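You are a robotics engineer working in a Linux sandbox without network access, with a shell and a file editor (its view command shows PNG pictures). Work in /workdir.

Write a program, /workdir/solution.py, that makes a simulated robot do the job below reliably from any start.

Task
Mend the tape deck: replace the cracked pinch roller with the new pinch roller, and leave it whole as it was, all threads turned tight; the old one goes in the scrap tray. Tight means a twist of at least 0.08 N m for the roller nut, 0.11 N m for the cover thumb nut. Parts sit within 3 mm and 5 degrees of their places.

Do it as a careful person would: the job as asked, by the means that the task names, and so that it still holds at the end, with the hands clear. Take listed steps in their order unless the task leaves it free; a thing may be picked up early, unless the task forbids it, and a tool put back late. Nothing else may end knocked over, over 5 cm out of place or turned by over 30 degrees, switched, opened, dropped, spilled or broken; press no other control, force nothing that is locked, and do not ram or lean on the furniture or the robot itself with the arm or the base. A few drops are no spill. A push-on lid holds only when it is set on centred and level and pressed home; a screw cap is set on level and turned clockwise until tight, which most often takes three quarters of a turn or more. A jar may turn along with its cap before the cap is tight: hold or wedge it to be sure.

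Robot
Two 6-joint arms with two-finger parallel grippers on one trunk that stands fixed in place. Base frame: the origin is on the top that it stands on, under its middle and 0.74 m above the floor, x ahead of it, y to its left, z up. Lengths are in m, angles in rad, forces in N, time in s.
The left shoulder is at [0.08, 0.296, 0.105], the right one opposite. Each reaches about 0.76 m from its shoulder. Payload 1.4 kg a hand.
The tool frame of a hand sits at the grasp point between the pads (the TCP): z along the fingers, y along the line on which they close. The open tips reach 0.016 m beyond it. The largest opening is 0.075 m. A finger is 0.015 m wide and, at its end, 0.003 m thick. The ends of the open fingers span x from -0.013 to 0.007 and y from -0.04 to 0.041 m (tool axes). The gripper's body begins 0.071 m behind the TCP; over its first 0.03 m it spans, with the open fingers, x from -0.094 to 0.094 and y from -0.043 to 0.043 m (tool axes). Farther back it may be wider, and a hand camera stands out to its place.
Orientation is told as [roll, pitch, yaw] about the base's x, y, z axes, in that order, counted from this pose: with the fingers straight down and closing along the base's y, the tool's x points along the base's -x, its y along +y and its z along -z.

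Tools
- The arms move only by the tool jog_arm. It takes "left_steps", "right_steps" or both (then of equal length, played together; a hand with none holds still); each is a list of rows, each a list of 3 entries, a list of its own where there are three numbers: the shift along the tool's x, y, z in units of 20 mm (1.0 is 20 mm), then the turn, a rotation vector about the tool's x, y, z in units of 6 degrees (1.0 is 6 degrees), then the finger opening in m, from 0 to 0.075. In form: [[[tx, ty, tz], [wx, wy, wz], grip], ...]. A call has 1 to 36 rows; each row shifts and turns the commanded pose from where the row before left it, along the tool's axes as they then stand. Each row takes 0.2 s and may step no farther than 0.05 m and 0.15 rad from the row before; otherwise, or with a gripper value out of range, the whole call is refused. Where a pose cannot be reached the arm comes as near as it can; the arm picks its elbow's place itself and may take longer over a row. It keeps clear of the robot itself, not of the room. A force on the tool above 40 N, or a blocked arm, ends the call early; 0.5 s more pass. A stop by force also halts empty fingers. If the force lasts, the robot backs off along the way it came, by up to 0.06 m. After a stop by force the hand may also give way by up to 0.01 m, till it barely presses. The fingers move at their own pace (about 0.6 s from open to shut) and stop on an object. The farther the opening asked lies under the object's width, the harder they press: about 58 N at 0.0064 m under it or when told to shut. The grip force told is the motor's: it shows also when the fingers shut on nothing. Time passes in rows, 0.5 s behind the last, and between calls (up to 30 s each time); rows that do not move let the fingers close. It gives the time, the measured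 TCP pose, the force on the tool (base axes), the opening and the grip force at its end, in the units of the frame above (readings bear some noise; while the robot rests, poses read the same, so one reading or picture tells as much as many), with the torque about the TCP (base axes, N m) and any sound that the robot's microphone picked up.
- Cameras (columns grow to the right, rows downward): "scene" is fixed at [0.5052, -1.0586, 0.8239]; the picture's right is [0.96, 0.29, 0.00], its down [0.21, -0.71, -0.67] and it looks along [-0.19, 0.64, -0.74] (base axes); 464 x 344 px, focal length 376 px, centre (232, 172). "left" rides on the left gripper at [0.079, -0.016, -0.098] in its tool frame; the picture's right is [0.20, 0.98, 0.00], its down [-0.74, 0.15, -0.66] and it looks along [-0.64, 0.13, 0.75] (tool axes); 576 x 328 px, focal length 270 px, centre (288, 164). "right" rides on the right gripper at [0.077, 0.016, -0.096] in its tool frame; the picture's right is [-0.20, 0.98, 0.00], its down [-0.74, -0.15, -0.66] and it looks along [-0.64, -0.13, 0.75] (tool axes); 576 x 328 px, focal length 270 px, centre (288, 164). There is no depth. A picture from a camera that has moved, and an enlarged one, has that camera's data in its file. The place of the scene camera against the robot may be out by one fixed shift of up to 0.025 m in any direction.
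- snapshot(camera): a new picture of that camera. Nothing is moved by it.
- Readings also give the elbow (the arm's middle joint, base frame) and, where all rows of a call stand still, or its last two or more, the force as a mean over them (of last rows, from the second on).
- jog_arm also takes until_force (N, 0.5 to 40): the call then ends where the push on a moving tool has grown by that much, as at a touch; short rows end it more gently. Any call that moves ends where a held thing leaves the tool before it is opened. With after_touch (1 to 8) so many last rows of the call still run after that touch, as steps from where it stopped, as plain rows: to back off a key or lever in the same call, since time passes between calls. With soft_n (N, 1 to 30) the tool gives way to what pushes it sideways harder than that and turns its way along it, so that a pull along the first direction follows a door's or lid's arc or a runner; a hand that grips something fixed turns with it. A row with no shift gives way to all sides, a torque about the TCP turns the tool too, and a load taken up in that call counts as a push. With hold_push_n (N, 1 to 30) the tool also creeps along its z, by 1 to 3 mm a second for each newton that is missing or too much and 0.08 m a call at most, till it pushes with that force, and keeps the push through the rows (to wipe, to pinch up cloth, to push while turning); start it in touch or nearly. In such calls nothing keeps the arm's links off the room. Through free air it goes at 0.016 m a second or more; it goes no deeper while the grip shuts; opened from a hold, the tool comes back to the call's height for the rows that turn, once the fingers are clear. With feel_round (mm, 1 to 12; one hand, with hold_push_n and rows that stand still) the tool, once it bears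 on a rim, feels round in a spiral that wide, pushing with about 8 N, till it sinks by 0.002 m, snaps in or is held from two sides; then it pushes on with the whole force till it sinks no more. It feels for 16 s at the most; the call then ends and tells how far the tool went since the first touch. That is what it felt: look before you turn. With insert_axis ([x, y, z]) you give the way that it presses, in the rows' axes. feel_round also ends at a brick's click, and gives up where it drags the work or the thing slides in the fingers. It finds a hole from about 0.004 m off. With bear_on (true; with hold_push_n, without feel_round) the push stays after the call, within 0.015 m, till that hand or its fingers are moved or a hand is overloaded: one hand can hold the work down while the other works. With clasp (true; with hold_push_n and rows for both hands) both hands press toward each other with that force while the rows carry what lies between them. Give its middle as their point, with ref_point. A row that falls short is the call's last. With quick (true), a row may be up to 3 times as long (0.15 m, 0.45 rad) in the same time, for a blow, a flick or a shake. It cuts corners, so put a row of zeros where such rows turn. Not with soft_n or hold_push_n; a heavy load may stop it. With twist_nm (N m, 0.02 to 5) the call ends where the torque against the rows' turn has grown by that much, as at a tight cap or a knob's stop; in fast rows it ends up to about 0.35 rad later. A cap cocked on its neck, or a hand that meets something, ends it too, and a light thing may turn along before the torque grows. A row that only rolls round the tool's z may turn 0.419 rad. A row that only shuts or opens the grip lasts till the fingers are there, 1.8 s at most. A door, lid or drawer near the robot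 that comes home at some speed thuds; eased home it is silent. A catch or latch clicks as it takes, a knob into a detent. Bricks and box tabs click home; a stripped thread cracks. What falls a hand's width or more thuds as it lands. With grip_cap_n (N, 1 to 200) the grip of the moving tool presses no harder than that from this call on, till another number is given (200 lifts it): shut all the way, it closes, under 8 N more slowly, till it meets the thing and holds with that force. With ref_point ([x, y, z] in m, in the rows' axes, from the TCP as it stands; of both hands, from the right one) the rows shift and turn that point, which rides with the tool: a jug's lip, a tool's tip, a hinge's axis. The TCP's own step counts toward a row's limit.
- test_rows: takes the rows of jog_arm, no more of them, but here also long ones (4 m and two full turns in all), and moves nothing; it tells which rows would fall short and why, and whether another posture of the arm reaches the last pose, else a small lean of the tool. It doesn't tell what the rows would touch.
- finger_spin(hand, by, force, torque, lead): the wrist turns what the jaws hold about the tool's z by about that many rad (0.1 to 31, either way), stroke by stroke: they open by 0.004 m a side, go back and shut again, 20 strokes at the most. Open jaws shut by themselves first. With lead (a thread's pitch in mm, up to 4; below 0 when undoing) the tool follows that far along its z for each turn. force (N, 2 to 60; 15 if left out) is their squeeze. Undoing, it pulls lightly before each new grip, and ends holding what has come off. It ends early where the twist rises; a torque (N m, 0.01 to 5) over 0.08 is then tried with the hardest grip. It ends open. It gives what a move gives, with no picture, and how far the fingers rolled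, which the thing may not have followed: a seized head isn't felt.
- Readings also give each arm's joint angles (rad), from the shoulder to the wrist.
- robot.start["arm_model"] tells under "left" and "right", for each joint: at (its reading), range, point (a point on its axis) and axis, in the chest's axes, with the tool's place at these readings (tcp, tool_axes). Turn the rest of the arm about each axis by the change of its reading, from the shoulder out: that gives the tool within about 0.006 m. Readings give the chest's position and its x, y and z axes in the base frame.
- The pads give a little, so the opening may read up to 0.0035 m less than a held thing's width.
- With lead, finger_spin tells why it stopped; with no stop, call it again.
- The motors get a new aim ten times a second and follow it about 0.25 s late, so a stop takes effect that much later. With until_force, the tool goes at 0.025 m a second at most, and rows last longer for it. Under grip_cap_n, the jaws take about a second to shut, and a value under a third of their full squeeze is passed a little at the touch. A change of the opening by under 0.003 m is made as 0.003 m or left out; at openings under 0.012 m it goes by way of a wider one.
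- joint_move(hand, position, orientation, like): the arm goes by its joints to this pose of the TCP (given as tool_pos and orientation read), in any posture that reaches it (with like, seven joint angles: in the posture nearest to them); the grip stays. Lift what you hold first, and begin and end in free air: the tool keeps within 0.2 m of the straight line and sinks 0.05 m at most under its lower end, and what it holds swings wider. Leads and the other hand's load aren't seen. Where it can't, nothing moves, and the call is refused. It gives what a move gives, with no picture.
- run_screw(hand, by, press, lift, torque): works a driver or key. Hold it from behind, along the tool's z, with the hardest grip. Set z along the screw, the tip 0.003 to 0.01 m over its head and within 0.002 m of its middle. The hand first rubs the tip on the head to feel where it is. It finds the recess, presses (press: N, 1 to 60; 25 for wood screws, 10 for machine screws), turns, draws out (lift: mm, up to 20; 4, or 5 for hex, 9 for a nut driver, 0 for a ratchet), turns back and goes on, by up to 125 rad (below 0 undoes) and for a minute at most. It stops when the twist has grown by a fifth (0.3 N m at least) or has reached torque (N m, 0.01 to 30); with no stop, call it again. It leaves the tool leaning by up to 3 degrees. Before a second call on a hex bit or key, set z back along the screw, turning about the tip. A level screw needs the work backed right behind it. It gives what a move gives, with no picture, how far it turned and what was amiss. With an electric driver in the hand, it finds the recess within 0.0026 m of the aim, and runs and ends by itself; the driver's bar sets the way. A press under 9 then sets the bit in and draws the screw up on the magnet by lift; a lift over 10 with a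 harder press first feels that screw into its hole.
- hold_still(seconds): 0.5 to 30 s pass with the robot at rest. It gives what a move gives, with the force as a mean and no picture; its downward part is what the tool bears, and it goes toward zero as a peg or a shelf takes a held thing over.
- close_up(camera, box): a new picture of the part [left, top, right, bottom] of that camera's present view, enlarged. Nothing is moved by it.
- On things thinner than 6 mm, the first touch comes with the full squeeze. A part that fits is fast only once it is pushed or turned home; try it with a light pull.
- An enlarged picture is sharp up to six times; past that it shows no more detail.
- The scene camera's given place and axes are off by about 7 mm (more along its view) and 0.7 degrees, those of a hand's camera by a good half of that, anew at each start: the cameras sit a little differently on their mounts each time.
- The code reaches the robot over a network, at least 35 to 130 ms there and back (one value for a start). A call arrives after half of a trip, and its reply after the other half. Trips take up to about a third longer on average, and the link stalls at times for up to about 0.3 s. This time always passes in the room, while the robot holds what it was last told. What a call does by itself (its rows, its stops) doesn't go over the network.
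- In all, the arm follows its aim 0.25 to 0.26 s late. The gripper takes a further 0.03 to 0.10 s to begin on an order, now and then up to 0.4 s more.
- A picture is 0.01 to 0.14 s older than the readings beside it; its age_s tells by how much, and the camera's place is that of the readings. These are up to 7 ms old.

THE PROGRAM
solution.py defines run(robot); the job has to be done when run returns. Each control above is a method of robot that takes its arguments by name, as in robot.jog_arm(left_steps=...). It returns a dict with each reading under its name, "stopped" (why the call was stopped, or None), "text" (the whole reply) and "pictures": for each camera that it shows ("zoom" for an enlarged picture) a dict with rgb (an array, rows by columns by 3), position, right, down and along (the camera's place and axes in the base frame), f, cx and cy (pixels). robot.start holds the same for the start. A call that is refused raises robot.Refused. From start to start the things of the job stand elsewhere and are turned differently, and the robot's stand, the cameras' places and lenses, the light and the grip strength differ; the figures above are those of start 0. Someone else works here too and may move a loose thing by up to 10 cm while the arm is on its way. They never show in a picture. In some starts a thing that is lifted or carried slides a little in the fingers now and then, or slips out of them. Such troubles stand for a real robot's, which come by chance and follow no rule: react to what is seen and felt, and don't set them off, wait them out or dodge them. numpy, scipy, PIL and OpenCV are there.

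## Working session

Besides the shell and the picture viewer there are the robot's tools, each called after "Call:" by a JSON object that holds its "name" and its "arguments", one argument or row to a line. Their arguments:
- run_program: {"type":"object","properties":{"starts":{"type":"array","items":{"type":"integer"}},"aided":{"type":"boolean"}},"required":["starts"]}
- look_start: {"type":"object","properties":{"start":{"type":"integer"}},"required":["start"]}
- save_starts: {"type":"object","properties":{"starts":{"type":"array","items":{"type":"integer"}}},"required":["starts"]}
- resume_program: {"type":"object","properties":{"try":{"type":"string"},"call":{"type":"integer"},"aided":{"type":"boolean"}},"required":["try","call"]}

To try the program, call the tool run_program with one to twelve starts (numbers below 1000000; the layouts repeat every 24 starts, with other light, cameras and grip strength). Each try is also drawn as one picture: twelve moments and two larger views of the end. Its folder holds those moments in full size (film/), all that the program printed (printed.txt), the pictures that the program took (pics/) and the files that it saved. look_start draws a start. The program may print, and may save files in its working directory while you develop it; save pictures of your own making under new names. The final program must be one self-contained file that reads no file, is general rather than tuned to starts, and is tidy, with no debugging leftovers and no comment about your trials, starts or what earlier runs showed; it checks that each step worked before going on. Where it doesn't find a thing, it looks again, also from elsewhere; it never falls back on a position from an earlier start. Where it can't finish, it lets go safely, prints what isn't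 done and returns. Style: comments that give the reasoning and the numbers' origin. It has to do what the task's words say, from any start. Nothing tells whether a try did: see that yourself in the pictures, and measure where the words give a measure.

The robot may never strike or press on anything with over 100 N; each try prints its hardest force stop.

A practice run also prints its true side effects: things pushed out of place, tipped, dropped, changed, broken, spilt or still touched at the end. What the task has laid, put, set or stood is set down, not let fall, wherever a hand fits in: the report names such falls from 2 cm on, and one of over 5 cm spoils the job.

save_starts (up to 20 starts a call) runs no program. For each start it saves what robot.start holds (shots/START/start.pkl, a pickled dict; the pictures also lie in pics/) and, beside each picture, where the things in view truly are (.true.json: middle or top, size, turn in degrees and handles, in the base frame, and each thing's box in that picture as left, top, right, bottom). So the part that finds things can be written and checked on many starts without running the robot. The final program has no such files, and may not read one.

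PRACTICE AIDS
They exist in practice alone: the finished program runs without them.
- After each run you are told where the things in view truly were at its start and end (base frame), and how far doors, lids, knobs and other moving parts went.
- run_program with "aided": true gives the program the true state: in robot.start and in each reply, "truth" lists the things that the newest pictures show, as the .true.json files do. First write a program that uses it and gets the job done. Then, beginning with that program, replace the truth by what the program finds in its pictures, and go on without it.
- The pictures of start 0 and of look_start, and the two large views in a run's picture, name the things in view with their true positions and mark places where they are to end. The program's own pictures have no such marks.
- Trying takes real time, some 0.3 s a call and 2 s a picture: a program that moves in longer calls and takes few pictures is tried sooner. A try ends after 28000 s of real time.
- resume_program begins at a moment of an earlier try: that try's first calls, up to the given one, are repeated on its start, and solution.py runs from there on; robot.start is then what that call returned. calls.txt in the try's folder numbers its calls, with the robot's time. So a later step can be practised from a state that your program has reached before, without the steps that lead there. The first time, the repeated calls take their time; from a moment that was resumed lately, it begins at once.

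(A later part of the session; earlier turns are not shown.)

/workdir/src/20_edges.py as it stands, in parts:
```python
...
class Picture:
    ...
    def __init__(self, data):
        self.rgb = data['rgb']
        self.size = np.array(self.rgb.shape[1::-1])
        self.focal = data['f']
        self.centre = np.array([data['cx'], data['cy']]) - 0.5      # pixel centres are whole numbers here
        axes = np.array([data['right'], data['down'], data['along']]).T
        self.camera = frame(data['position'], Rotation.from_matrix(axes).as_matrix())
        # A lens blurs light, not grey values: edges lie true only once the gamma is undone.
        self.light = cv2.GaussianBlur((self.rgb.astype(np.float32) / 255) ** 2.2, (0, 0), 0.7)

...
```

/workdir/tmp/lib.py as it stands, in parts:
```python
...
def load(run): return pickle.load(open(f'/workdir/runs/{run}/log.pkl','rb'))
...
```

View /workdir/runs/031_start102/film.png

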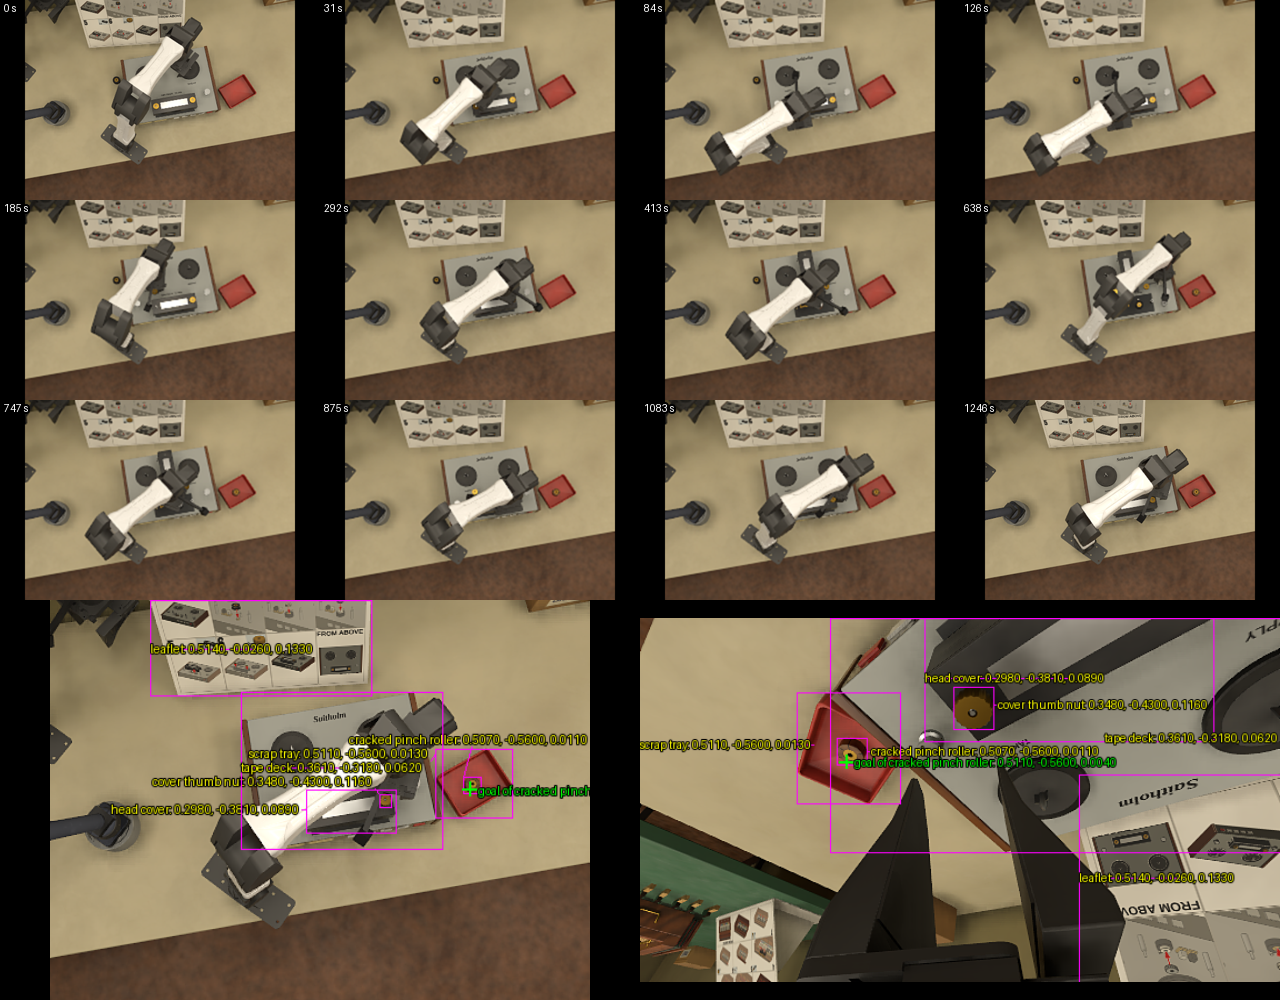

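```bash
cd /workdir && cat runs/031_start102/pics/794_zoom.json | head -c 700; echo; cat > tmp/t43.py <<'EOF'
"""t43.py run out starts... : per start, the program's own pictures: new roller on, spacer/nut, last roller nut, last left nut, last right nut"""
import sys,glob,json,cv2,numpy as np
T={'spindle':(.310,-.397,.10),'left':(.249,-.331,.122),'right':(.348,-.430,.122)}
rows=[]
for st in sys.argv[3:]:
    hits={k:[] for k in T}
    for f in sorted(glob.glob(f'runs/{sys.argv[1]}_start{st}/pics/*_zoom.json'),key=lambda f:int(f.split('/')[-1].split('_')[0])):
        d=json.load(open(f));d=d.get('camera',d) if isinstance(d.get('camera'),dict) else d
        im=cv2.imread(f[:-4]+'png');h,w=im.shape[:2]
        ray=np.array(d['along'])+np.array(d['right'])*(w/2-d['cx'])/d['f']+np.array(d['down'])*(h/2-d['cy'])/d['f'];ray/=np.linalg.norm(ray)
        m={k:np.linalg.norm(np.cross(np.array(p)-d['position'],ray)) for k,p in T.items()}
        k=min(m,key=m.get)
        if m[k]<.03 and np.linalg.norm(np.array(T[k])-d['position'])<.2: hits[k].append((int(f.split('/')[-1].split('_')[0]),f[:-4]+'png'))
    lastleft=hits['left'][-1][0];firstleft=[a for a,_ in hits['left'] if a>lastleft*.6][0]
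    sp=[x for x in hits['spindle'] if x[0]<firstleft]
    picks=[sp[-1],hits['left'][-1],hits['right'][-1]]
    ims=[]
    for n,f in picks:
        im=cv2.resize((255*(cv2.imread(f)/255)**.7).astype(np.uint8),(300,171),interpolation=cv2.INTER_AREA);cv2.putText(im,f'{st}:{n}',(4,15),0,.5,(0,255,0),1);ims.append(im)
    rows.append(np.hstack(ims))
while len(rows)%2: rows.append(0*rows[0])
cv2.imwrite(sys.argv[2],np.vstack([np.hstack(rows[i:i+2]) for i in range(0,len(rows),2)]))
EOF
python3 tmp/t43.py 031 tmp/a.png 96 97 98 99 100 101 102 103 104 105 106 107
```

```text
{"position": [0.3519, -0.5076, 0.2221], "right": [-0.9953, 0.056, 0.0788], "down": [0.094, 0.7519, 0.6526], "along": [-0.0227, 0.6569, -0.7536], "f": 949.0, "cx": 295.0, "cy": 172.8, "age_s": 0.019}
```

View /workdir/tmp/a.png

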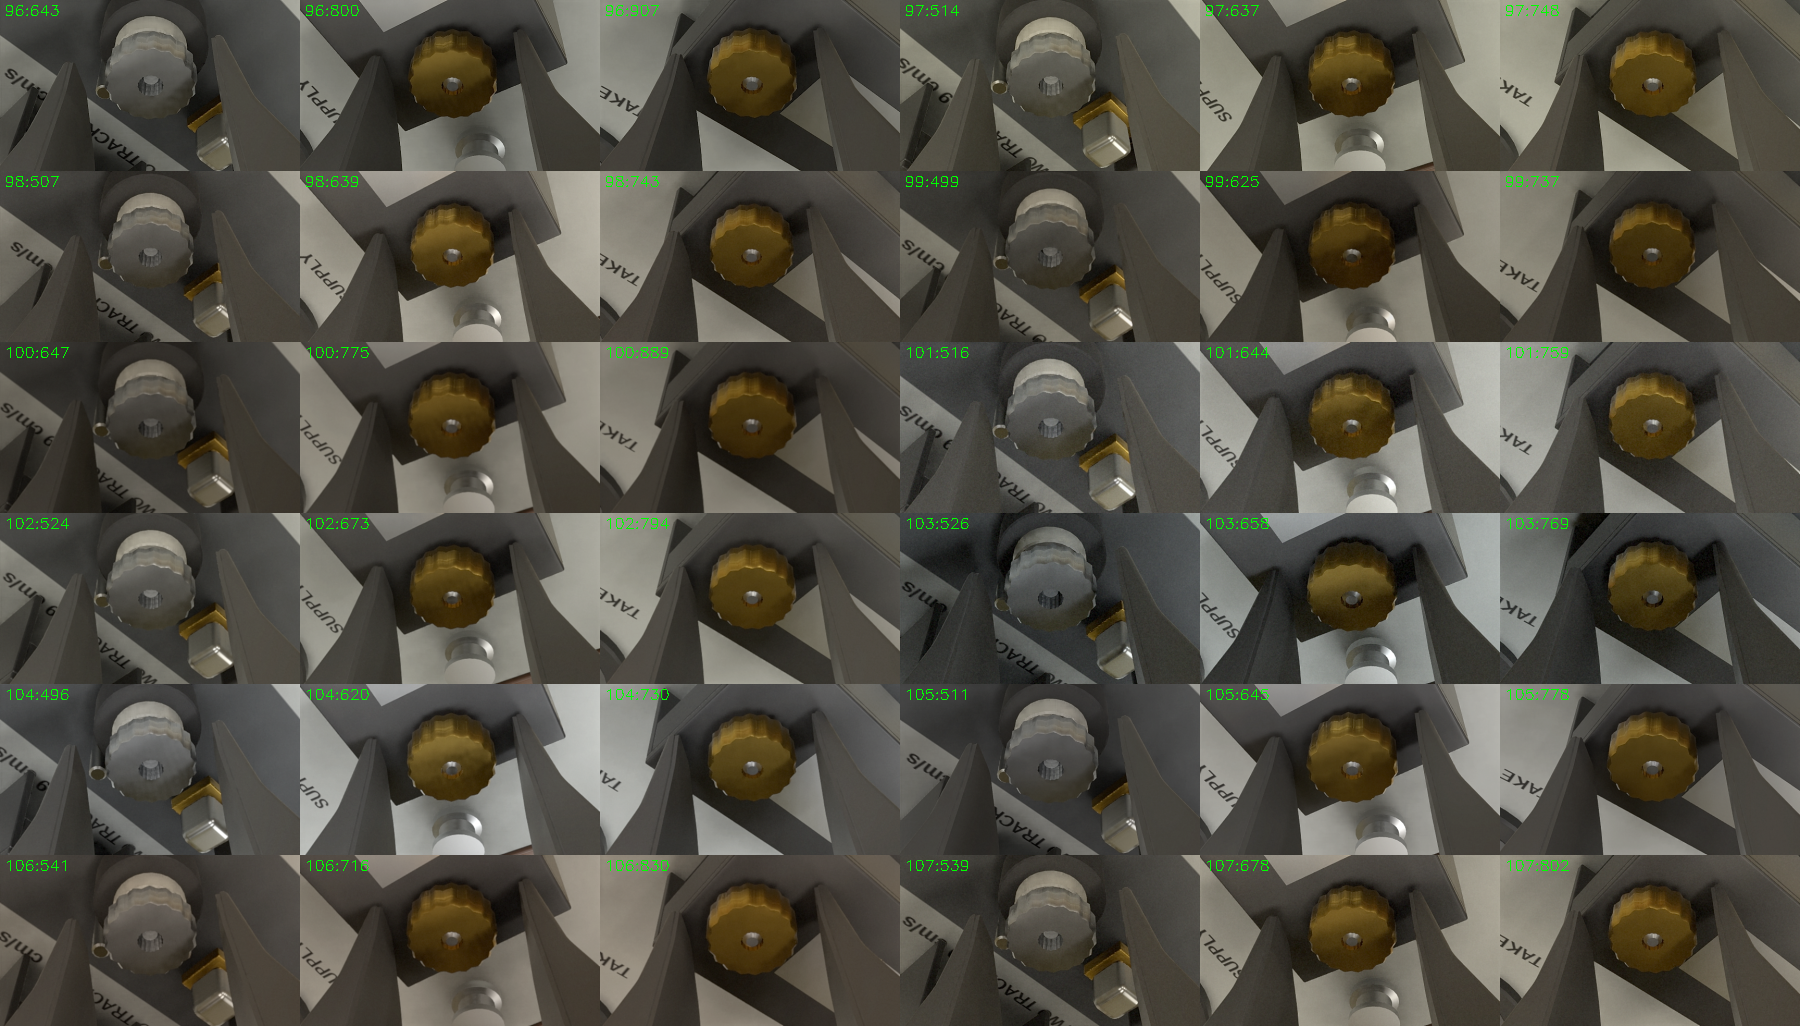

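```bash
cd /workdir && cat > tmp/t44.py <<'EOF'
"""t44.py run starts... : where the close-ups point, in order (S spindle, L/R studs, . elsewhere)"""
import sys,glob,json,numpy as np,itertools
T={'S':(.310,-.397,.10),'L':(.249,-.331,.122),'R':(.348,-.430,.122)}
for st in sys.argv[2:]:
    seq=[]
    for f in sorted(glob.glob(f'runs/{sys.argv[1]}_start{st}/pics/*_zoom.json'),key=lambda f:int(f.split('/')[-1].split('_')[0])):
        d=json.load(open(f))
        ray=np.array(d['along'])+np.array(d['right'])*(288-d['cx'])/d['f']+np.array(d['down'])*(164-d['cy'])/d['f'];ray/=np.linalg.norm(ray)
        m={k:np.linalg.norm(np.cross(np.array(p)-d['position'],ray)) for k,p in T.items()}
        k=min(m,key=m.get);seq.append((k if m[k]<.03 else '.',int(f.split('/')[-1].split('_')[0])))
    print(st,' '.join(f'{k}{len(g)}@{g[0][1]}' for k,g in ((k,list(g)) for k,g in itertools.groupby(seq,lambda x:x[0]))))
EOF
python3 tmp/t44.py 031 96 97 98 99 100 101 102 103 104 105 106 107
```

```text
96 S1@5 L1@26 .1@110 L1@114 R1@119 .2@184 S3@211 .15@288 S2@397 .2@411 S2@426 .2@443 S2@457 .4@462 S4@478 .2@500 S6@510 .2@552 S14@564 .1@685 L5@692 .1@710 L14@715 .2@817 R14@827
97 S1@5 L1@27 .2@109 R1@117 .2@185 S1@212 R2@275 S2@284 .2@300 S2@312 .4@332 S4@359 .2@383 S4@396 R2@422 S13@434 .2@553 L13@563 .2@653 R14@664
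98 S1@5 L1@25 .2@106 R1@114 .2@188 S1@216 .2@283 S2@292 .2@307 S2@322 .4@340 S4@361 .2@382 S4@396 .2@420 S12@432 .1@555 L14@561 .2@655 R13@669
99 R1@5 L1@26 .2@108 R1@117 .2@187 S1@213 .2@276 S2@285 .2@300 S2@313 .4@332 S4@353 .2@374 S4@386 .2@411 S13@422 .1@539 L14@545 .2@652 R13@664
100 .1@5 L3@24 .2@113 R2@120 .4@130 S12@158 .2@254 R1@263 .2@330 S1@356 .2@424 S2@433 .2@448 S2@461 .4@478 S6@498 .2@522 S3@535 .2@553 S14@565 .2@691 L13@701 .2@799 R14@809
101 .1@5 L1@24 .2@115 R1@123 .2@201 S1@227 .1@292 R1@296 S2@301 .2@317 S2@329 .4@349 S4@369 .2@388 S4@402 .2@425 S13@439 .2@555 L13@566 .2@669 R13@680
102 .1@7 L1@28 .2@115 R1@123 .2@199 S1@229 .1@290 R1@294 S2@299 .2@316 S2@328 .4@347 S4@369 .2@391 S4@404 .2@431 S14@443 .2@580 L12@591 .2@688 R15@705
103 S1@5 L1@24 .1@109 L1@113 R1@118 .2@195 S1@221 .2@287 S2@296 .2@311 S2@323 .4@340 S7@361 .2@402 S3@413 .2@429 S13@443 .1@577 L13@583 .2@678 R13@691
104 .1@5 L1@26 .2@108 R1@116 .2@184 S1@210 .2@277 S2@286 .2@301 S2@316 .4@334 S4@355 .2@376 S4@387 R2@412 S12@424 .2@536 L12@547 .2@645 R13@657
105 R1@5 L1@25 .2@114 R1@123 .2@192 S1@218 .2@281 S2@290 .2@306 S2@318 .4@336 S4@360 .2@383 S3@394 .2@412 S14@427 .1@551 L14@558 .2@670 R15@681
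106 .1@5 L1@26 .2@111 R1@119 .2@189 S2@210 .1@215 S1@224 R2@296 S2@305 .2@320 S2@332 .4@352 S4@377 .2@401 S7@412 .2@449 S13@464 .1@591 L9@597 .3@617 L14@633 .2@741 R13@753
107 .1@5 L1@26 .2@98 R1@107 .2@180 S1@207 .2@276 S2@285 .2@298 S2@314 .3@333 S2@358 .4@363 S4@385 .2@407 S4@423 .1@450 R1@457 S13@462 .2@588 L13@599 .2@701 R15@712
```

```bash
cd /workdir && cat > tmp/t45.py <<'EOF'
"""t45.py run start a b out [kind] : the program's pictures a..b"""
import sys,glob,cv2,numpy as np
num=lambda f:int(f.split('/')[-1].split('_')[0])
kind=sys.argv[6] if len(sys.argv)>6 else ''
fs=[f for f in sorted(glob.glob(f'runs/{sys.argv[1]}_start{sys.argv[2]}/pics/*{kind}.png'),key=num) if int(sys.argv[3])<=num(f)<=int(sys.argv[4])]
ims=[]
for f in fs[:36]:
    im=cv2.resize((255*(cv2.imread(f)/255)**.7).astype(np.uint8),(300,171),interpolation=cv2.INTER_AREA);cv2.putText(im,f.split('/')[-1][:-4],(4,15),0,.5,(0,255,0),1);ims.append(im)
while len(ims)%6: ims.append(0*ims[0])
cv2.imwrite(sys.argv[5],np.vstack([np.hstack(ims[i:i+6]) for i in range(0,len(ims),6)]));print(len(fs))
EOF
python3 tmp/t45.py 031 100 20 265 tmp/a.png zoom; python3 tmp/t45.py 031 96 205 400 tmp/b.png zoom; python3 tmp/t45.py 031 106 590 660 tmp/c.png zoom
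```

```text
26
19
18
```

View /workdir/tmp/a.png

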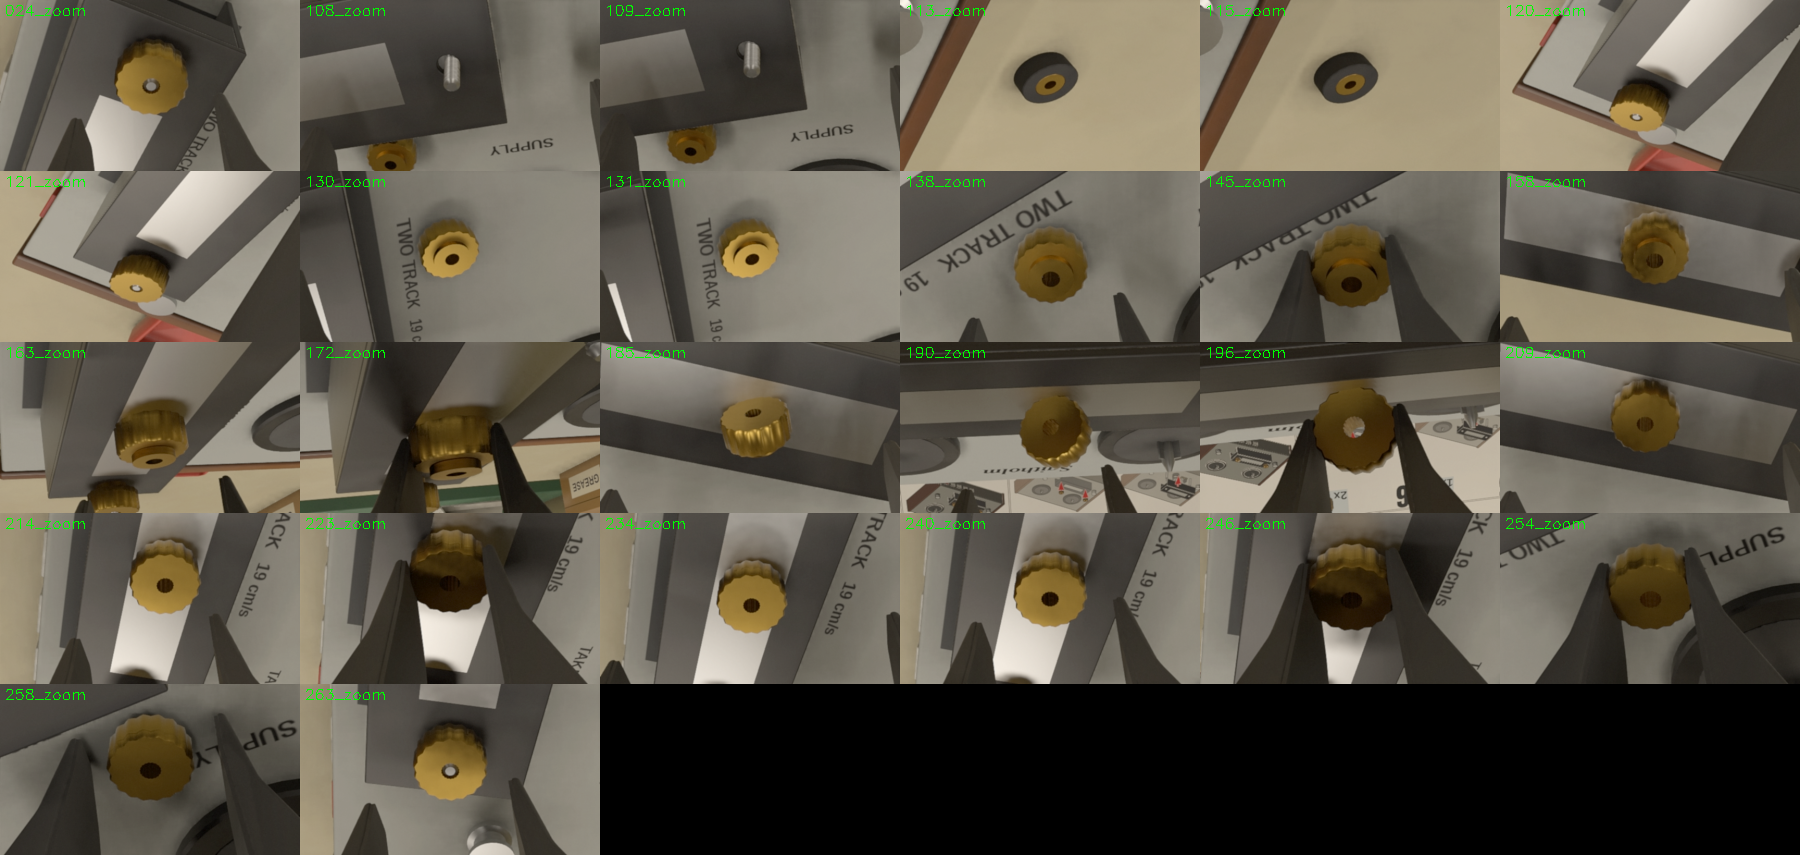

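View /workdir/tmp/b.png

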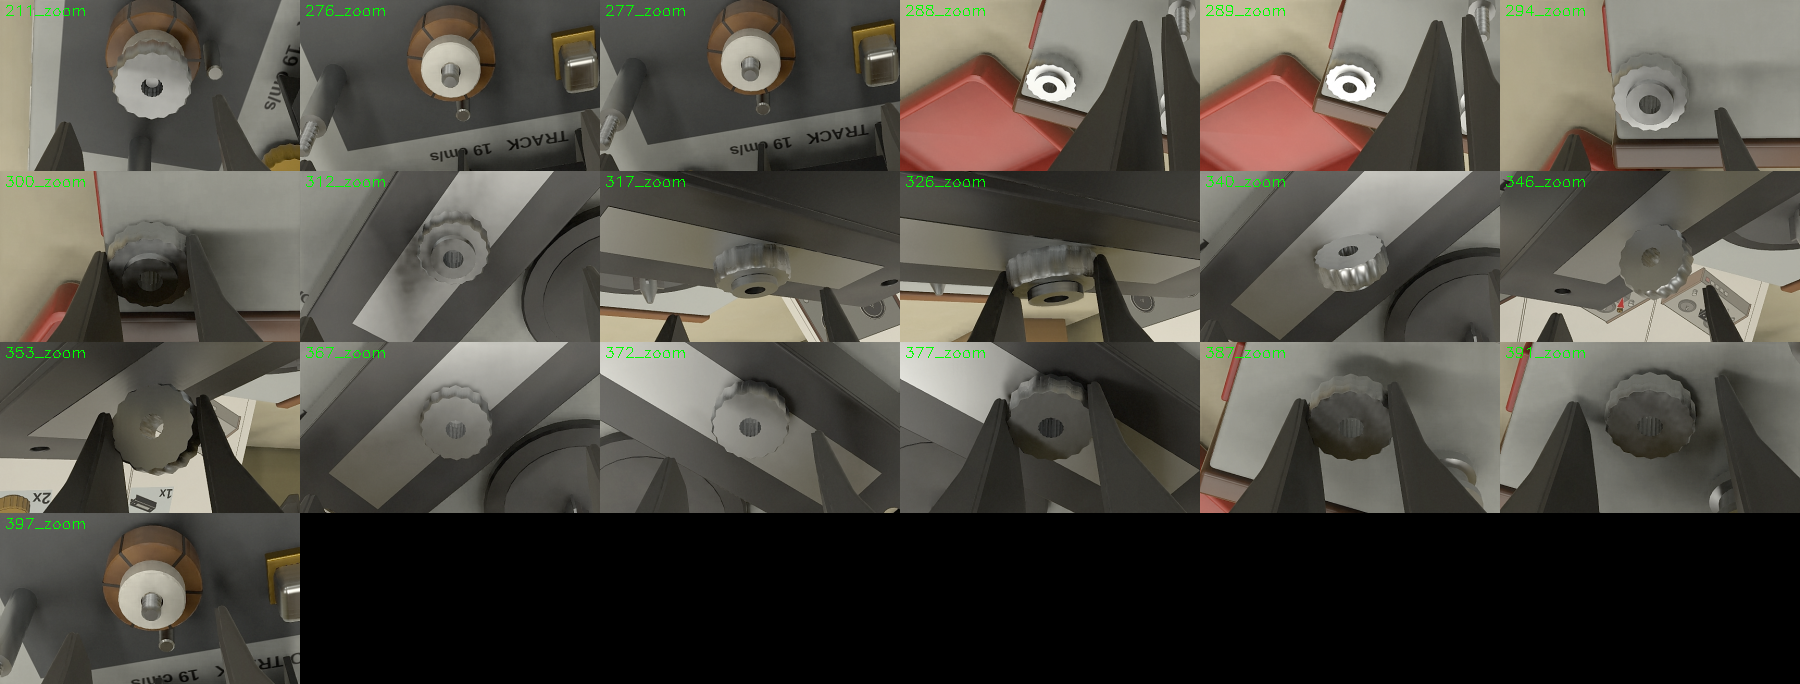

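View /workdir/tmp/c.png

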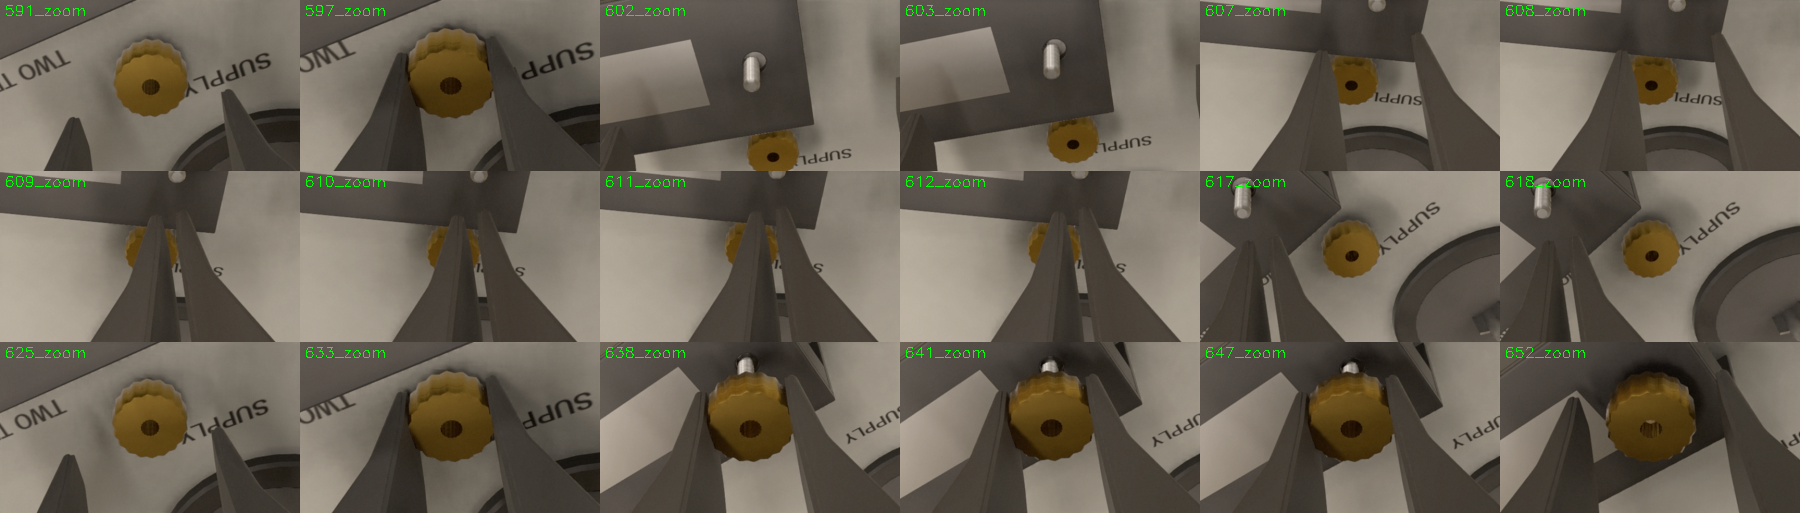

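```bash
cd /workdir && python3 tmp/t45.py 031 107 330 386 tmp/a.png zoom; python3 tmp/t45.py 031 106 205 230 tmp/b.png zoom; python3 tmp/t45.py 031 103 355 402 tmp/c.png zoom; python3 tmp/t45.py 031 106 410 449 tmp/d.png zoom; python3 -c "
import cv2,numpy as np
cv2.imwrite('tmp/a.png',np.vstack([cv2.imread(f'tmp/{x}.png') for x in 'abcd']))"
```

```text
10
4
9
8
```

View /workdir/tmp/a.png

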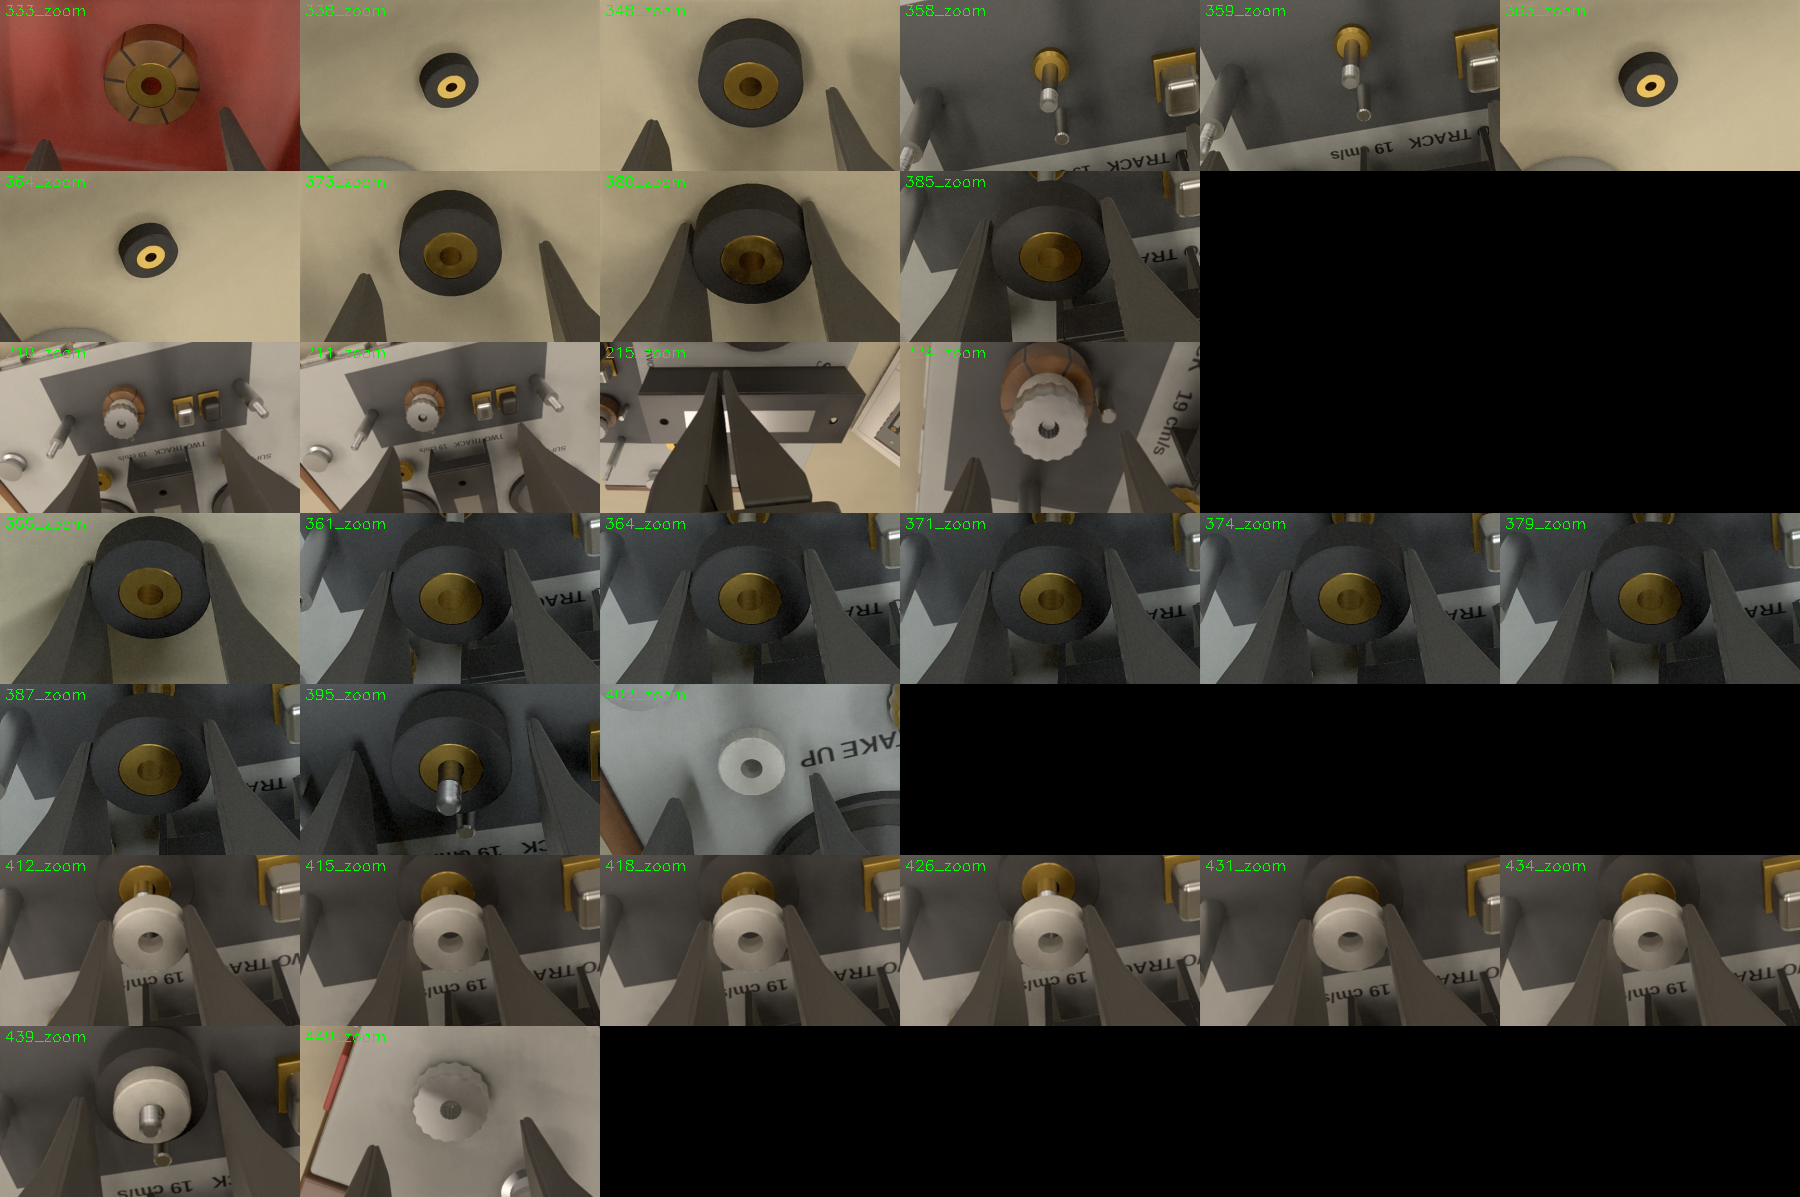

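```bash
cd /workdir && cmp solution.py tmp/final_031.py
```

```text
(no output)
```

Call:
{"name": "run_program", "arguments": {
  "starts": [108,109,110,111,113,114,115,116,117,118,119,140]
}}

```text
start 108: the program ran to its end; ended at 1230 s after 741 calls; force stops 0; side effects: none; picture: runs/032_start108/film.png
truly, at the start (base frame, m): new pinch roller middle [0.211, -0.079, 0.007], turned 97.0 degrees; head cover middle [0.298, -0.38, 0.09], turned -45.0 degrees; cover thumb nut middle [0.348, -0.43, 0.116], turned -45.0 degrees; deck scrap top [0.606, -0.496, 0.004], turned -71.0 degrees; tape deck middle [0.361, -0.318, 0.062], turned -45.0 degrees; leaflet middle [0.546, -0.067, 0.133], turned -41.0 degrees; scrap tray middle [0.606, -0.496, 0.013], turned -71.0 degrees
truly, at the end (base frame, m): head cover middle [0.298, -0.38, 0.089], turned -45.0 degrees; cover thumb nut middle [0.348, -0.43, 0.116], turned -107.0 degrees; cracked pinch roller middle [0.598, -0.497, 0.011], turned 136.0 degrees; deck scrap top [0.601, -0.492, 0.004], turned -72.0 degrees; tape deck middle [0.361, -0.318, 0.062], turned -45.0 degrees; scrap tray middle [0.601, -0.492, 0.013], turned -72.0 degrees; leaflet middle [0.546, -0.067, 0.133], turned -41.0 degrees
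The pinch roller is replaced, and all three nuts are tight.

start 109: the program ran to its end; ended at 1240 s after 728 calls; force stops 0; side effects: none; picture: runs/032_start109/film.png
truly, at the start (base frame, m): new pinch roller middle [0.134, -0.084, 0.007], turned -8.0 degrees; head cover middle [0.298, -0.38, 0.09], turned -45.0 degrees; cover thumb nut middle [0.249, -0.331, 0.116], turned -45.0 degrees; cover thumb nut middle [0.348, -0.43, 0.116], turned -69.0 degrees; deck scrap top [0.461, -0.642, 0.004], turned -78.0 degrees; tape deck middle [0.361, -0.318, 0.062], turned -45.0 degrees; scrap tray middle [0.461, -0.642, 0.013], turned -78.0 degrees; leaflet middle [0.551, -0.041, 0.133], turned -38.0 degrees
truly, at the end (base frame, m): head cover middle [0.298, -0.379, 0.089], turned -46.0 degrees; cover thumb nut middle [0.249, -0.331, 0.116], turned -35.0 degrees; cover thumb nut middle [0.348, -0.43, 0.116], turned -141.0 degrees; cracked pinch roller middle [0.46, -0.646, 0.011], turned 118.0 degrees; deck scrap top [0.461, -0.642, 0.004], turned -78.0 degrees; tape deck middle [0.361, -0.318, 0.062], turned -45.0 degrees; scrap tray middle [0.461, -0.642, 0.013], turned -78.0 degrees; leaflet middle [0.551, -0.041, 0.133], turned -38.0 degrees
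The pinch roller is replaced, and all three nuts are tight.

start 110: the program ran to its end; ended at 1241 s after 720 calls; force stops 0; side effects: none; picture: runs/032_start110/film.png
truly, at the start (base frame, m): new pinch roller middle [0.122, -0.165, 0.007], turned 150.0 degrees; head cover middle [0.298, -0.38, 0.09], turned -45.0 degrees; cover thumb nut middle [0.249, -0.331, 0.116], turned -45.0 degrees; cover thumb nut middle [0.348, -0.43, 0.116], turned -63.0 degrees; deck scrap top [0.521, -0.566, 0.004], turned -29.0 degrees; tape deck middle [0.361, -0.318, 0.062], turned -45.0 degrees; scrap tray middle [0.521, -0.566, 0.013], turned -29.0 degrees; leaflet middle [0.527, -0.09, 0.133], turned -40.0 degrees
truly, at the end (base frame, m): head cover middle [0.297, -0.38, 0.089], turned -45.0 degrees; cover thumb nut middle [0.249, -0.331, 0.116], turned -41.0 degrees; cover thumb nut middle [0.348, -0.43, 0.116], turned -149.0 degrees; cracked pinch roller middle [0.517, -0.56, 0.011], turned -8.0 degrees; deck scrap top [0.521, -0.566, 0.004], turned -29.0 degrees; tape deck middle [0.361, -0.318, 0.062], turned -45.0 degrees; scrap tray middle [0.521, -0.566, 0.013], turned -29.0 degrees; leaflet middle [0.527, -0.09, 0.133], turned -40.0 degrees
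The pinch roller is replaced, and all three nuts are tight.

start 111: the program ran to its end; ended at 25 s after 19 calls; force stops 0; side effects: none; picture: runs/032_start111/film.png
truly, at the start (base frame, m): new pinch roller middle [0.087, -0.086, 0.007], turned 1.0 degrees; head cover middle [0.298, -0.38, 0.09], turned -45.0 degrees; cover thumb nut middle [0.249, -0.331, 0.116], turned -45.0 degrees; cover thumb nut middle [0.348, -0.43, 0.116], turned -65.0 degrees; deck scrap top [0.502, -0.628, 0.004], turned -48.0 degrees; tape deck middle [0.361, -0.318, 0.062], turned -45.0 degrees; scrap tray middle [0.502, -0.628, 0.013], turned -48.0 degrees
truly, at the end (base frame, m): new pinch roller middle [0.087, -0.086, 0.007], turned 1.0 degrees; head cover middle [0.298, -0.38, 0.09], turned -45.0 degrees; cover thumb nut middle [0.249, -0.331, 0.116], turned -45.0 degrees; cover thumb nut middle [0.348, -0.43, 0.116], turned -65.0 degrees; deck scrap top [0.502, -0.628, 0.004], turned -48.0 degrees; tape deck middle [0.361, -0.318, 0.062], turned -45.0 degrees; leaflet middle [0.587, -0.135, 0.133], turned -41.0 degrees; scrap tray middle [0.502, -0.628, 0.013], turned -48.0 degrees
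Stopped: the deck is not seen well enough to work on it. Not done: measure the arm against the deck; take off the left thumb nut; take off the right thumb nut; take off the cover; take off the roller nut; take off the spacer; put the cracked roller in the scrap tray; put on the new roller; put on the spacer; screw on the roller nut; put on the cover; screw on the left thumb nut; screw on the right thumb nut

start 113: the program ran to its end; ended at 1176 s after 686 calls; force stops 0; side effects: none; picture: runs/032_start113/film.png
truly, at the start (base frame, m): new pinch roller middle [0.184, 0.003, 0.007], turned -31.0 degrees; head cover middle [0.298, -0.38, 0.089], turned -45.0 degrees; cover thumb nut middle [0.249, -0.331, 0.116], turned -45.0 degrees; cover thumb nut middle [0.348, -0.43, 0.116], turned -71.0 degrees; deck scrap top [0.584, -0.585, 0.004], turned -41.0 degrees; tape deck middle [0.361, -0.318, 0.062], turned -45.0 degrees; scrap tray middle [0.584, -0.585, 0.013], turned -41.0 degrees
truly, at the end (base frame, m): head cover middle [0.298, -0.38, 0.089], turned -45.0 degrees; cover thumb nut middle [0.249, -0.331, 0.116], turned -39.0 degrees; cover thumb nut middle [0.348, -0.43, 0.116], turned -178.0 degrees; cracked pinch roller middle [0.58, -0.58, 0.011], turned -4.0 degrees; deck scrap top [0.582, -0.587, 0.004], turned -40.0 degrees; tape deck middle [0.361, -0.318, 0.062], turned -45.0 degrees; scrap tray middle [0.582, -0.587, 0.013], turned -40.0 degrees; leaflet middle [0.652, -0.151, 0.133], turned -44.0 degrees
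The pinch roller is replaced, and all three nuts are tight.

start 114: the program ran to its end; ended at 1516 s after 1046 calls; force stops 0; side effects: none; picture: runs/032_start114/film.png
truly, at the start (base frame, m): new pinch roller middle [0.241, -0.08, 0.007], turned 98.0 degrees; head cover middle [0.298, -0.38, 0.09], turned -45.0 degrees; cover thumb nut middle [0.249, -0.331, 0.116], turned -45.0 degrees; cover thumb nut middle [0.348, -0.43, 0.116], turned -45.0 degrees; deck scrap top [0.614, -0.542, 0.004], turned -39.0 degrees; tape deck middle [0.361, -0.318, 0.062], turned -45.0 degrees
truly, at the end (base frame, m): head cover middle [0.298, -0.381, 0.089], turned -45.0 degrees; cover thumb nut middle [0.249, -0.331, 0.116], turned -38.0 degrees; cover thumb nut middle [0.348, -0.43, 0.116], turned -112.0 degrees; cracked pinch roller middle [0.613, -0.545, 0.011], turned 3.0 degrees; deck scrap top [0.612, -0.545, 0.004], turned -39.0 degrees; tape deck middle [0.361, -0.318, 0.062], turned -45.0 degrees; scrap tray middle [0.612, -0.545, 0.013], turned -39.0 degrees; leaflet middle [0.664, -0.152, 0.133], turned -46.0 degrees
The pinch roller is replaced, and all three nuts are tight.

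start 115: the program ran to its end; ended at 1296 s after 788 calls; force stops 0; side effects: none; picture: runs/032_start115/film.png
truly, at the start (base frame, m): head cover middle [0.298, -0.38, 0.09], turned -45.0 degrees; cover thumb nut middle [0.249, -0.331, 0.116], turned -45.0 degrees; cover thumb nut middle [0.348, -0.43, 0.117], turned 15.0 degrees; deck scrap top [0.525, -0.553, 0.004], turned -6.0 degrees; tape deck middle [0.361, -0.318, 0.062], turned -45.0 degrees; scrap tray middle [0.525, -0.553, 0.013], turned -6.0 degrees; leaflet middle [0.501, -0.07, 0.133], turned -43.0 degrees
truly, at the end (base frame, m): head cover middle [0.297, -0.38, 0.089], turned -45.0 degrees; cover thumb nut middle [0.249, -0.331, 0.116], turned 114.0 degrees; cover thumb nut middle [0.348, -0.43, 0.116], turned -18.0 degrees; cracked pinch roller middle [0.518, -0.542, 0.011], turned -9.0 degrees; deck scrap top [0.525, -0.553, 0.004], turned -6.0 degrees; tape deck middle [0.361, -0.318, 0.062], turned -45.0 degrees; scrap tray middle [0.525, -0.553, 0.013], turned -6.0 degrees; leaflet middle [0.501, -0.07, 0.133], turned -43.0 degrees
The pinch roller is replaced, and all three nuts are tight.

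start 116: the program ran to its end; ended at 1278 s after 766 calls; force stops 0; side effects: none; picture: runs/032_start116/film.png
truly, at the start (base frame, m): new pinch roller middle [0.063, -0.047, 0.007], turned -149.0 degrees; head cover middle [0.298, -0.38, 0.09], turned -45.0 degrees; cover thumb nut middle [0.249, -0.331, 0.116], turned -45.0 degrees; cover thumb nut middle [0.348, -0.43, 0.116], turned -45.0 degrees; deck scrap top [0.631, -0.566, 0.004], turned -55.0 degrees; tape deck middle [0.361, -0.318, 0.062], turned -45.0 degrees
truly, at the end (base frame, m): head cover middle [0.298, -0.38, 0.089], turned -45.0 degrees; cover thumb nut middle [0.249, -0.331, 0.116], turned -40.0 degrees; cover thumb nut middle [0.348, -0.43, 0.116], turned -103.0 degrees; cracked pinch roller middle [0.635, -0.568, 0.011], turned 1.0 degrees; deck scrap top [0.626, -0.568, 0.004], turned -55.0 degrees; tape deck middle [0.361, -0.318, 0.062], turned -45.0 degrees; scrap tray middle [0.626, -0.568, 0.013], turned -55.0 degrees; leaflet middle [0.6, -0.128, 0.133], turned -59.0 degrees
The pinch roller is replaced, and all three nuts are tight.

start 117: the program ran to its end; ended at 1175 s after 690 calls; force stops 0; side effects: none; picture: runs/032_start117/film.png
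truly, at the start (base frame, m): new pinch roller middle [0.191, -0.069, 0.007], turned -50.0 degrees; head cover middle [0.298, -0.38, 0.09], turned -45.0 degrees; cover thumb nut middle [0.249, -0.331, 0.116], turned -45.0 degrees; cover thumb nut middle [0.348, -0.43, 0.116], turned -70.0 degrees; deck scrap top [0.585, -0.519, 0.004], turned -60.0 degrees; tape deck middle [0.361, -0.318, 0.062], turned -45.0 degrees; leaflet middle [0.505, -0.052, 0.133], turned -50.0 degrees; scrap tray middle [0.585, -0.519, 0.013], turned -60.0 degrees
truly, at the end (base frame, m): head cover middle [0.298, -0.38, 0.089], turned -45.0 degrees; cover thumb nut middle [0.249, -0.331, 0.116], turned -33.0 degrees; cover thumb nut middle [0.348, -0.43, 0.116], turned -158.0 degrees; cracked pinch roller middle [0.578, -0.517, 0.011], turned 133.0 degrees; deck scrap top [0.584, -0.515, 0.004], turned -60.0 degrees; tape deck middle [0.361, -0.318, 0.062], turned -45.0 degrees; scrap tray middle [0.584, -0.515, 0.013], turned -60.0 degrees; leaflet middle [0.505, -0.052, 0.133], turned -50.0 degrees
The pinch roller is replaced, and all three nuts are tight.

start 118: the program ran to its end; ended at 1212 s after 687 calls; force stops 0; side effects: none; picture: runs/032_start118/film.png
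truly, at the start (base frame, m): new pinch roller middle [0.24, -0.109, 0.007], turned 88.0 degrees; head cover middle [0.298, -0.38, 0.09], turned -45.0 degrees; cover thumb nut middle [0.249, -0.331, 0.116], turned -45.0 degrees; cover thumb nut middle [0.348, -0.43, 0.117], turned 55.0 degrees; deck scrap top [0.584, -0.528, 0.004], turned -12.0 degrees; tape deck middle [0.361, -0.318, 0.062], turned -45.0 degrees; scrap tray middle [0.584, -0.528, 0.013], turned -12.0 degrees
truly, at the end (base frame, m): head cover middle [0.297, -0.381, 0.089], turned -45.0 degrees; cover thumb nut middle [0.249, -0.331, 0.116], turned -38.0 degrees; cover thumb nut middle [0.348, -0.43, 0.116], turned -37.0 degrees; cracked pinch roller middle [0.578, -0.529, 0.011], turned 136.0 degrees; deck scrap top [0.584, -0.528, 0.004], turned -12.0 degrees; tape deck middle [0.361, -0.318, 0.062], turned -45.0 degrees; scrap tray middle [0.584, -0.528, 0.013], turned -12.0 degrees; leaflet middle [0.609, -0.132, 0.133], turned -47.0 degrees
The pinch roller is replaced, and all three nuts are tight.

start 119: the program ran to its end; ended at 1193 s after 674 calls; force stops 0; side effects: none; picture: runs/032_start119/film.png
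truly, at the start (base frame, m): head cover middle [0.298, -0.38, 0.09], turned -45.0 degrees; cover thumb nut middle [0.249, -0.331, 0.116], turned -45.0 degrees; cover thumb nut middle [0.348, -0.43, 0.116], turned -45.0 degrees; deck scrap top [0.556, -0.551, 0.004], turned -36.0 degrees; tape deck middle [0.361, -0.318, 0.062], turned -45.0 degrees; scrap tray middle [0.556, -0.551, 0.013], turned -36.0 degrees
truly, at the end (base frame, m): head cover middle [0.298, -0.381, 0.089], turned -45.0 degrees; cover thumb nut middle [0.249, -0.331, 0.116], turned -37.0 degrees; cover thumb nut middle [0.348, -0.43, 0.116], turned -121.0 degrees; cracked pinch roller middle [0.55, -0.546, 0.011], turned 131.0 degrees; deck scrap top [0.555, -0.549, 0.004], turned -36.0 degrees; tape deck middle [0.361, -0.318, 0.062], turned -45.0 degrees; scrap tray middle [0.555, -0.549, 0.013], turned -36.0 degrees; leaflet middle [0.624, -0.196, 0.133], turned -41.0 degrees
The pinch roller is replaced, and all three nuts are tight.

start 140: the program ran to its end; ended at 1337 s after 795 calls; force stops 0; side effects: none; picture: runs/032_start140/film.png
truly, at the start (base frame, m): new pinch roller middle [0.063, -0.047, 0.007], turned -149.0 degrees; head cover middle [0.298, -0.38, 0.09], turned -45.0 degrees; cover thumb nut middle [0.249, -0.331, 0.116], turned -45.0 degrees; cover thumb nut middle [0.348, -0.43, 0.116], turned -59.0 degrees; deck scrap top [0.631, -0.566, 0.004], turned -55.0 degrees; tape deck middle [0.361, -0.318, 0.062], turned -45.0 degrees
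truly, at the end (base frame, m): head cover middle [0.298, -0.382, 0.089], turned -45.0 degrees; cover thumb nut middle [0.348, -0.43, 0.116], turned -118.0 degrees; cracked pinch roller middle [0.63, -0.56, 0.011], turned 2.0 degrees; deck scrap top [0.629, -0.57, 0.004], turned -55.0 degrees; tape deck middle [0.361, -0.318, 0.062], turned -45.0 degrees; scrap tray middle [0.629, -0.57, 0.013], turned -55.0 degrees; leaflet middle [0.6, -0.128, 0.133], turned -59.0 degrees
The pinch roller is replaced, and all three nuts are tight.
```

```bash
cd /workdir; cat runs/032_start111/calls.txt; ls runs/032_start111/pics; python3 - <<'EOF'
import glob,cv2,numpy as np
fs=sorted(glob.glob('runs/032_start111/pics/*.png'))
ims=[]
for f in fs:
    im=cv2.resize(cv2.imread(f),(576,328));cv2.putText(im,f.split('/')[-1],(4,18),0,.6,(0,255,0),2);ims.append(im)
while len(ims)%3: ims.append(0*ims[0])
cv2.imwrite('tmp/a.png',np.vstack([np.hstack(ims[i:i+3]) for i in range(0,len(ims),3)]))
EOF
```

```text
1 1.4 s jog_arm
2 1.5 s snapshot
3 5.4 s jog_arm
4 5.5 s snapshot
5 5.7 s close_up
6 6.9 s jog_arm
7 7.0 s snapshot
8 8.8 s jog_arm
9 10.0 s jog_arm
10 10.1 s snapshot
11 13.8 s jog_arm
12 13.9 s snapshot
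13 16.2 s jog_arm
14 16.3 s snapshot
15 19.5 s jog_arm
16 19.6 s snapshot
17 22.8 s jog_arm
18 23.0 s snapshot
19 25.3 s jog_arm
000_left.json
000_left.png
000_right.json
000_right.png
000_scene.json
000_scene.png
002_scene.json
002_scene.png
004_right.json
004_right.png
005_zoom.json
005_zoom.png
008_right.json
008_right.png
011_right.json
011_right.png
014_right.json
014_right.png
016_right.json
016_right.png
019_right.json
019_right.png
021_right.json
021_right.png
```

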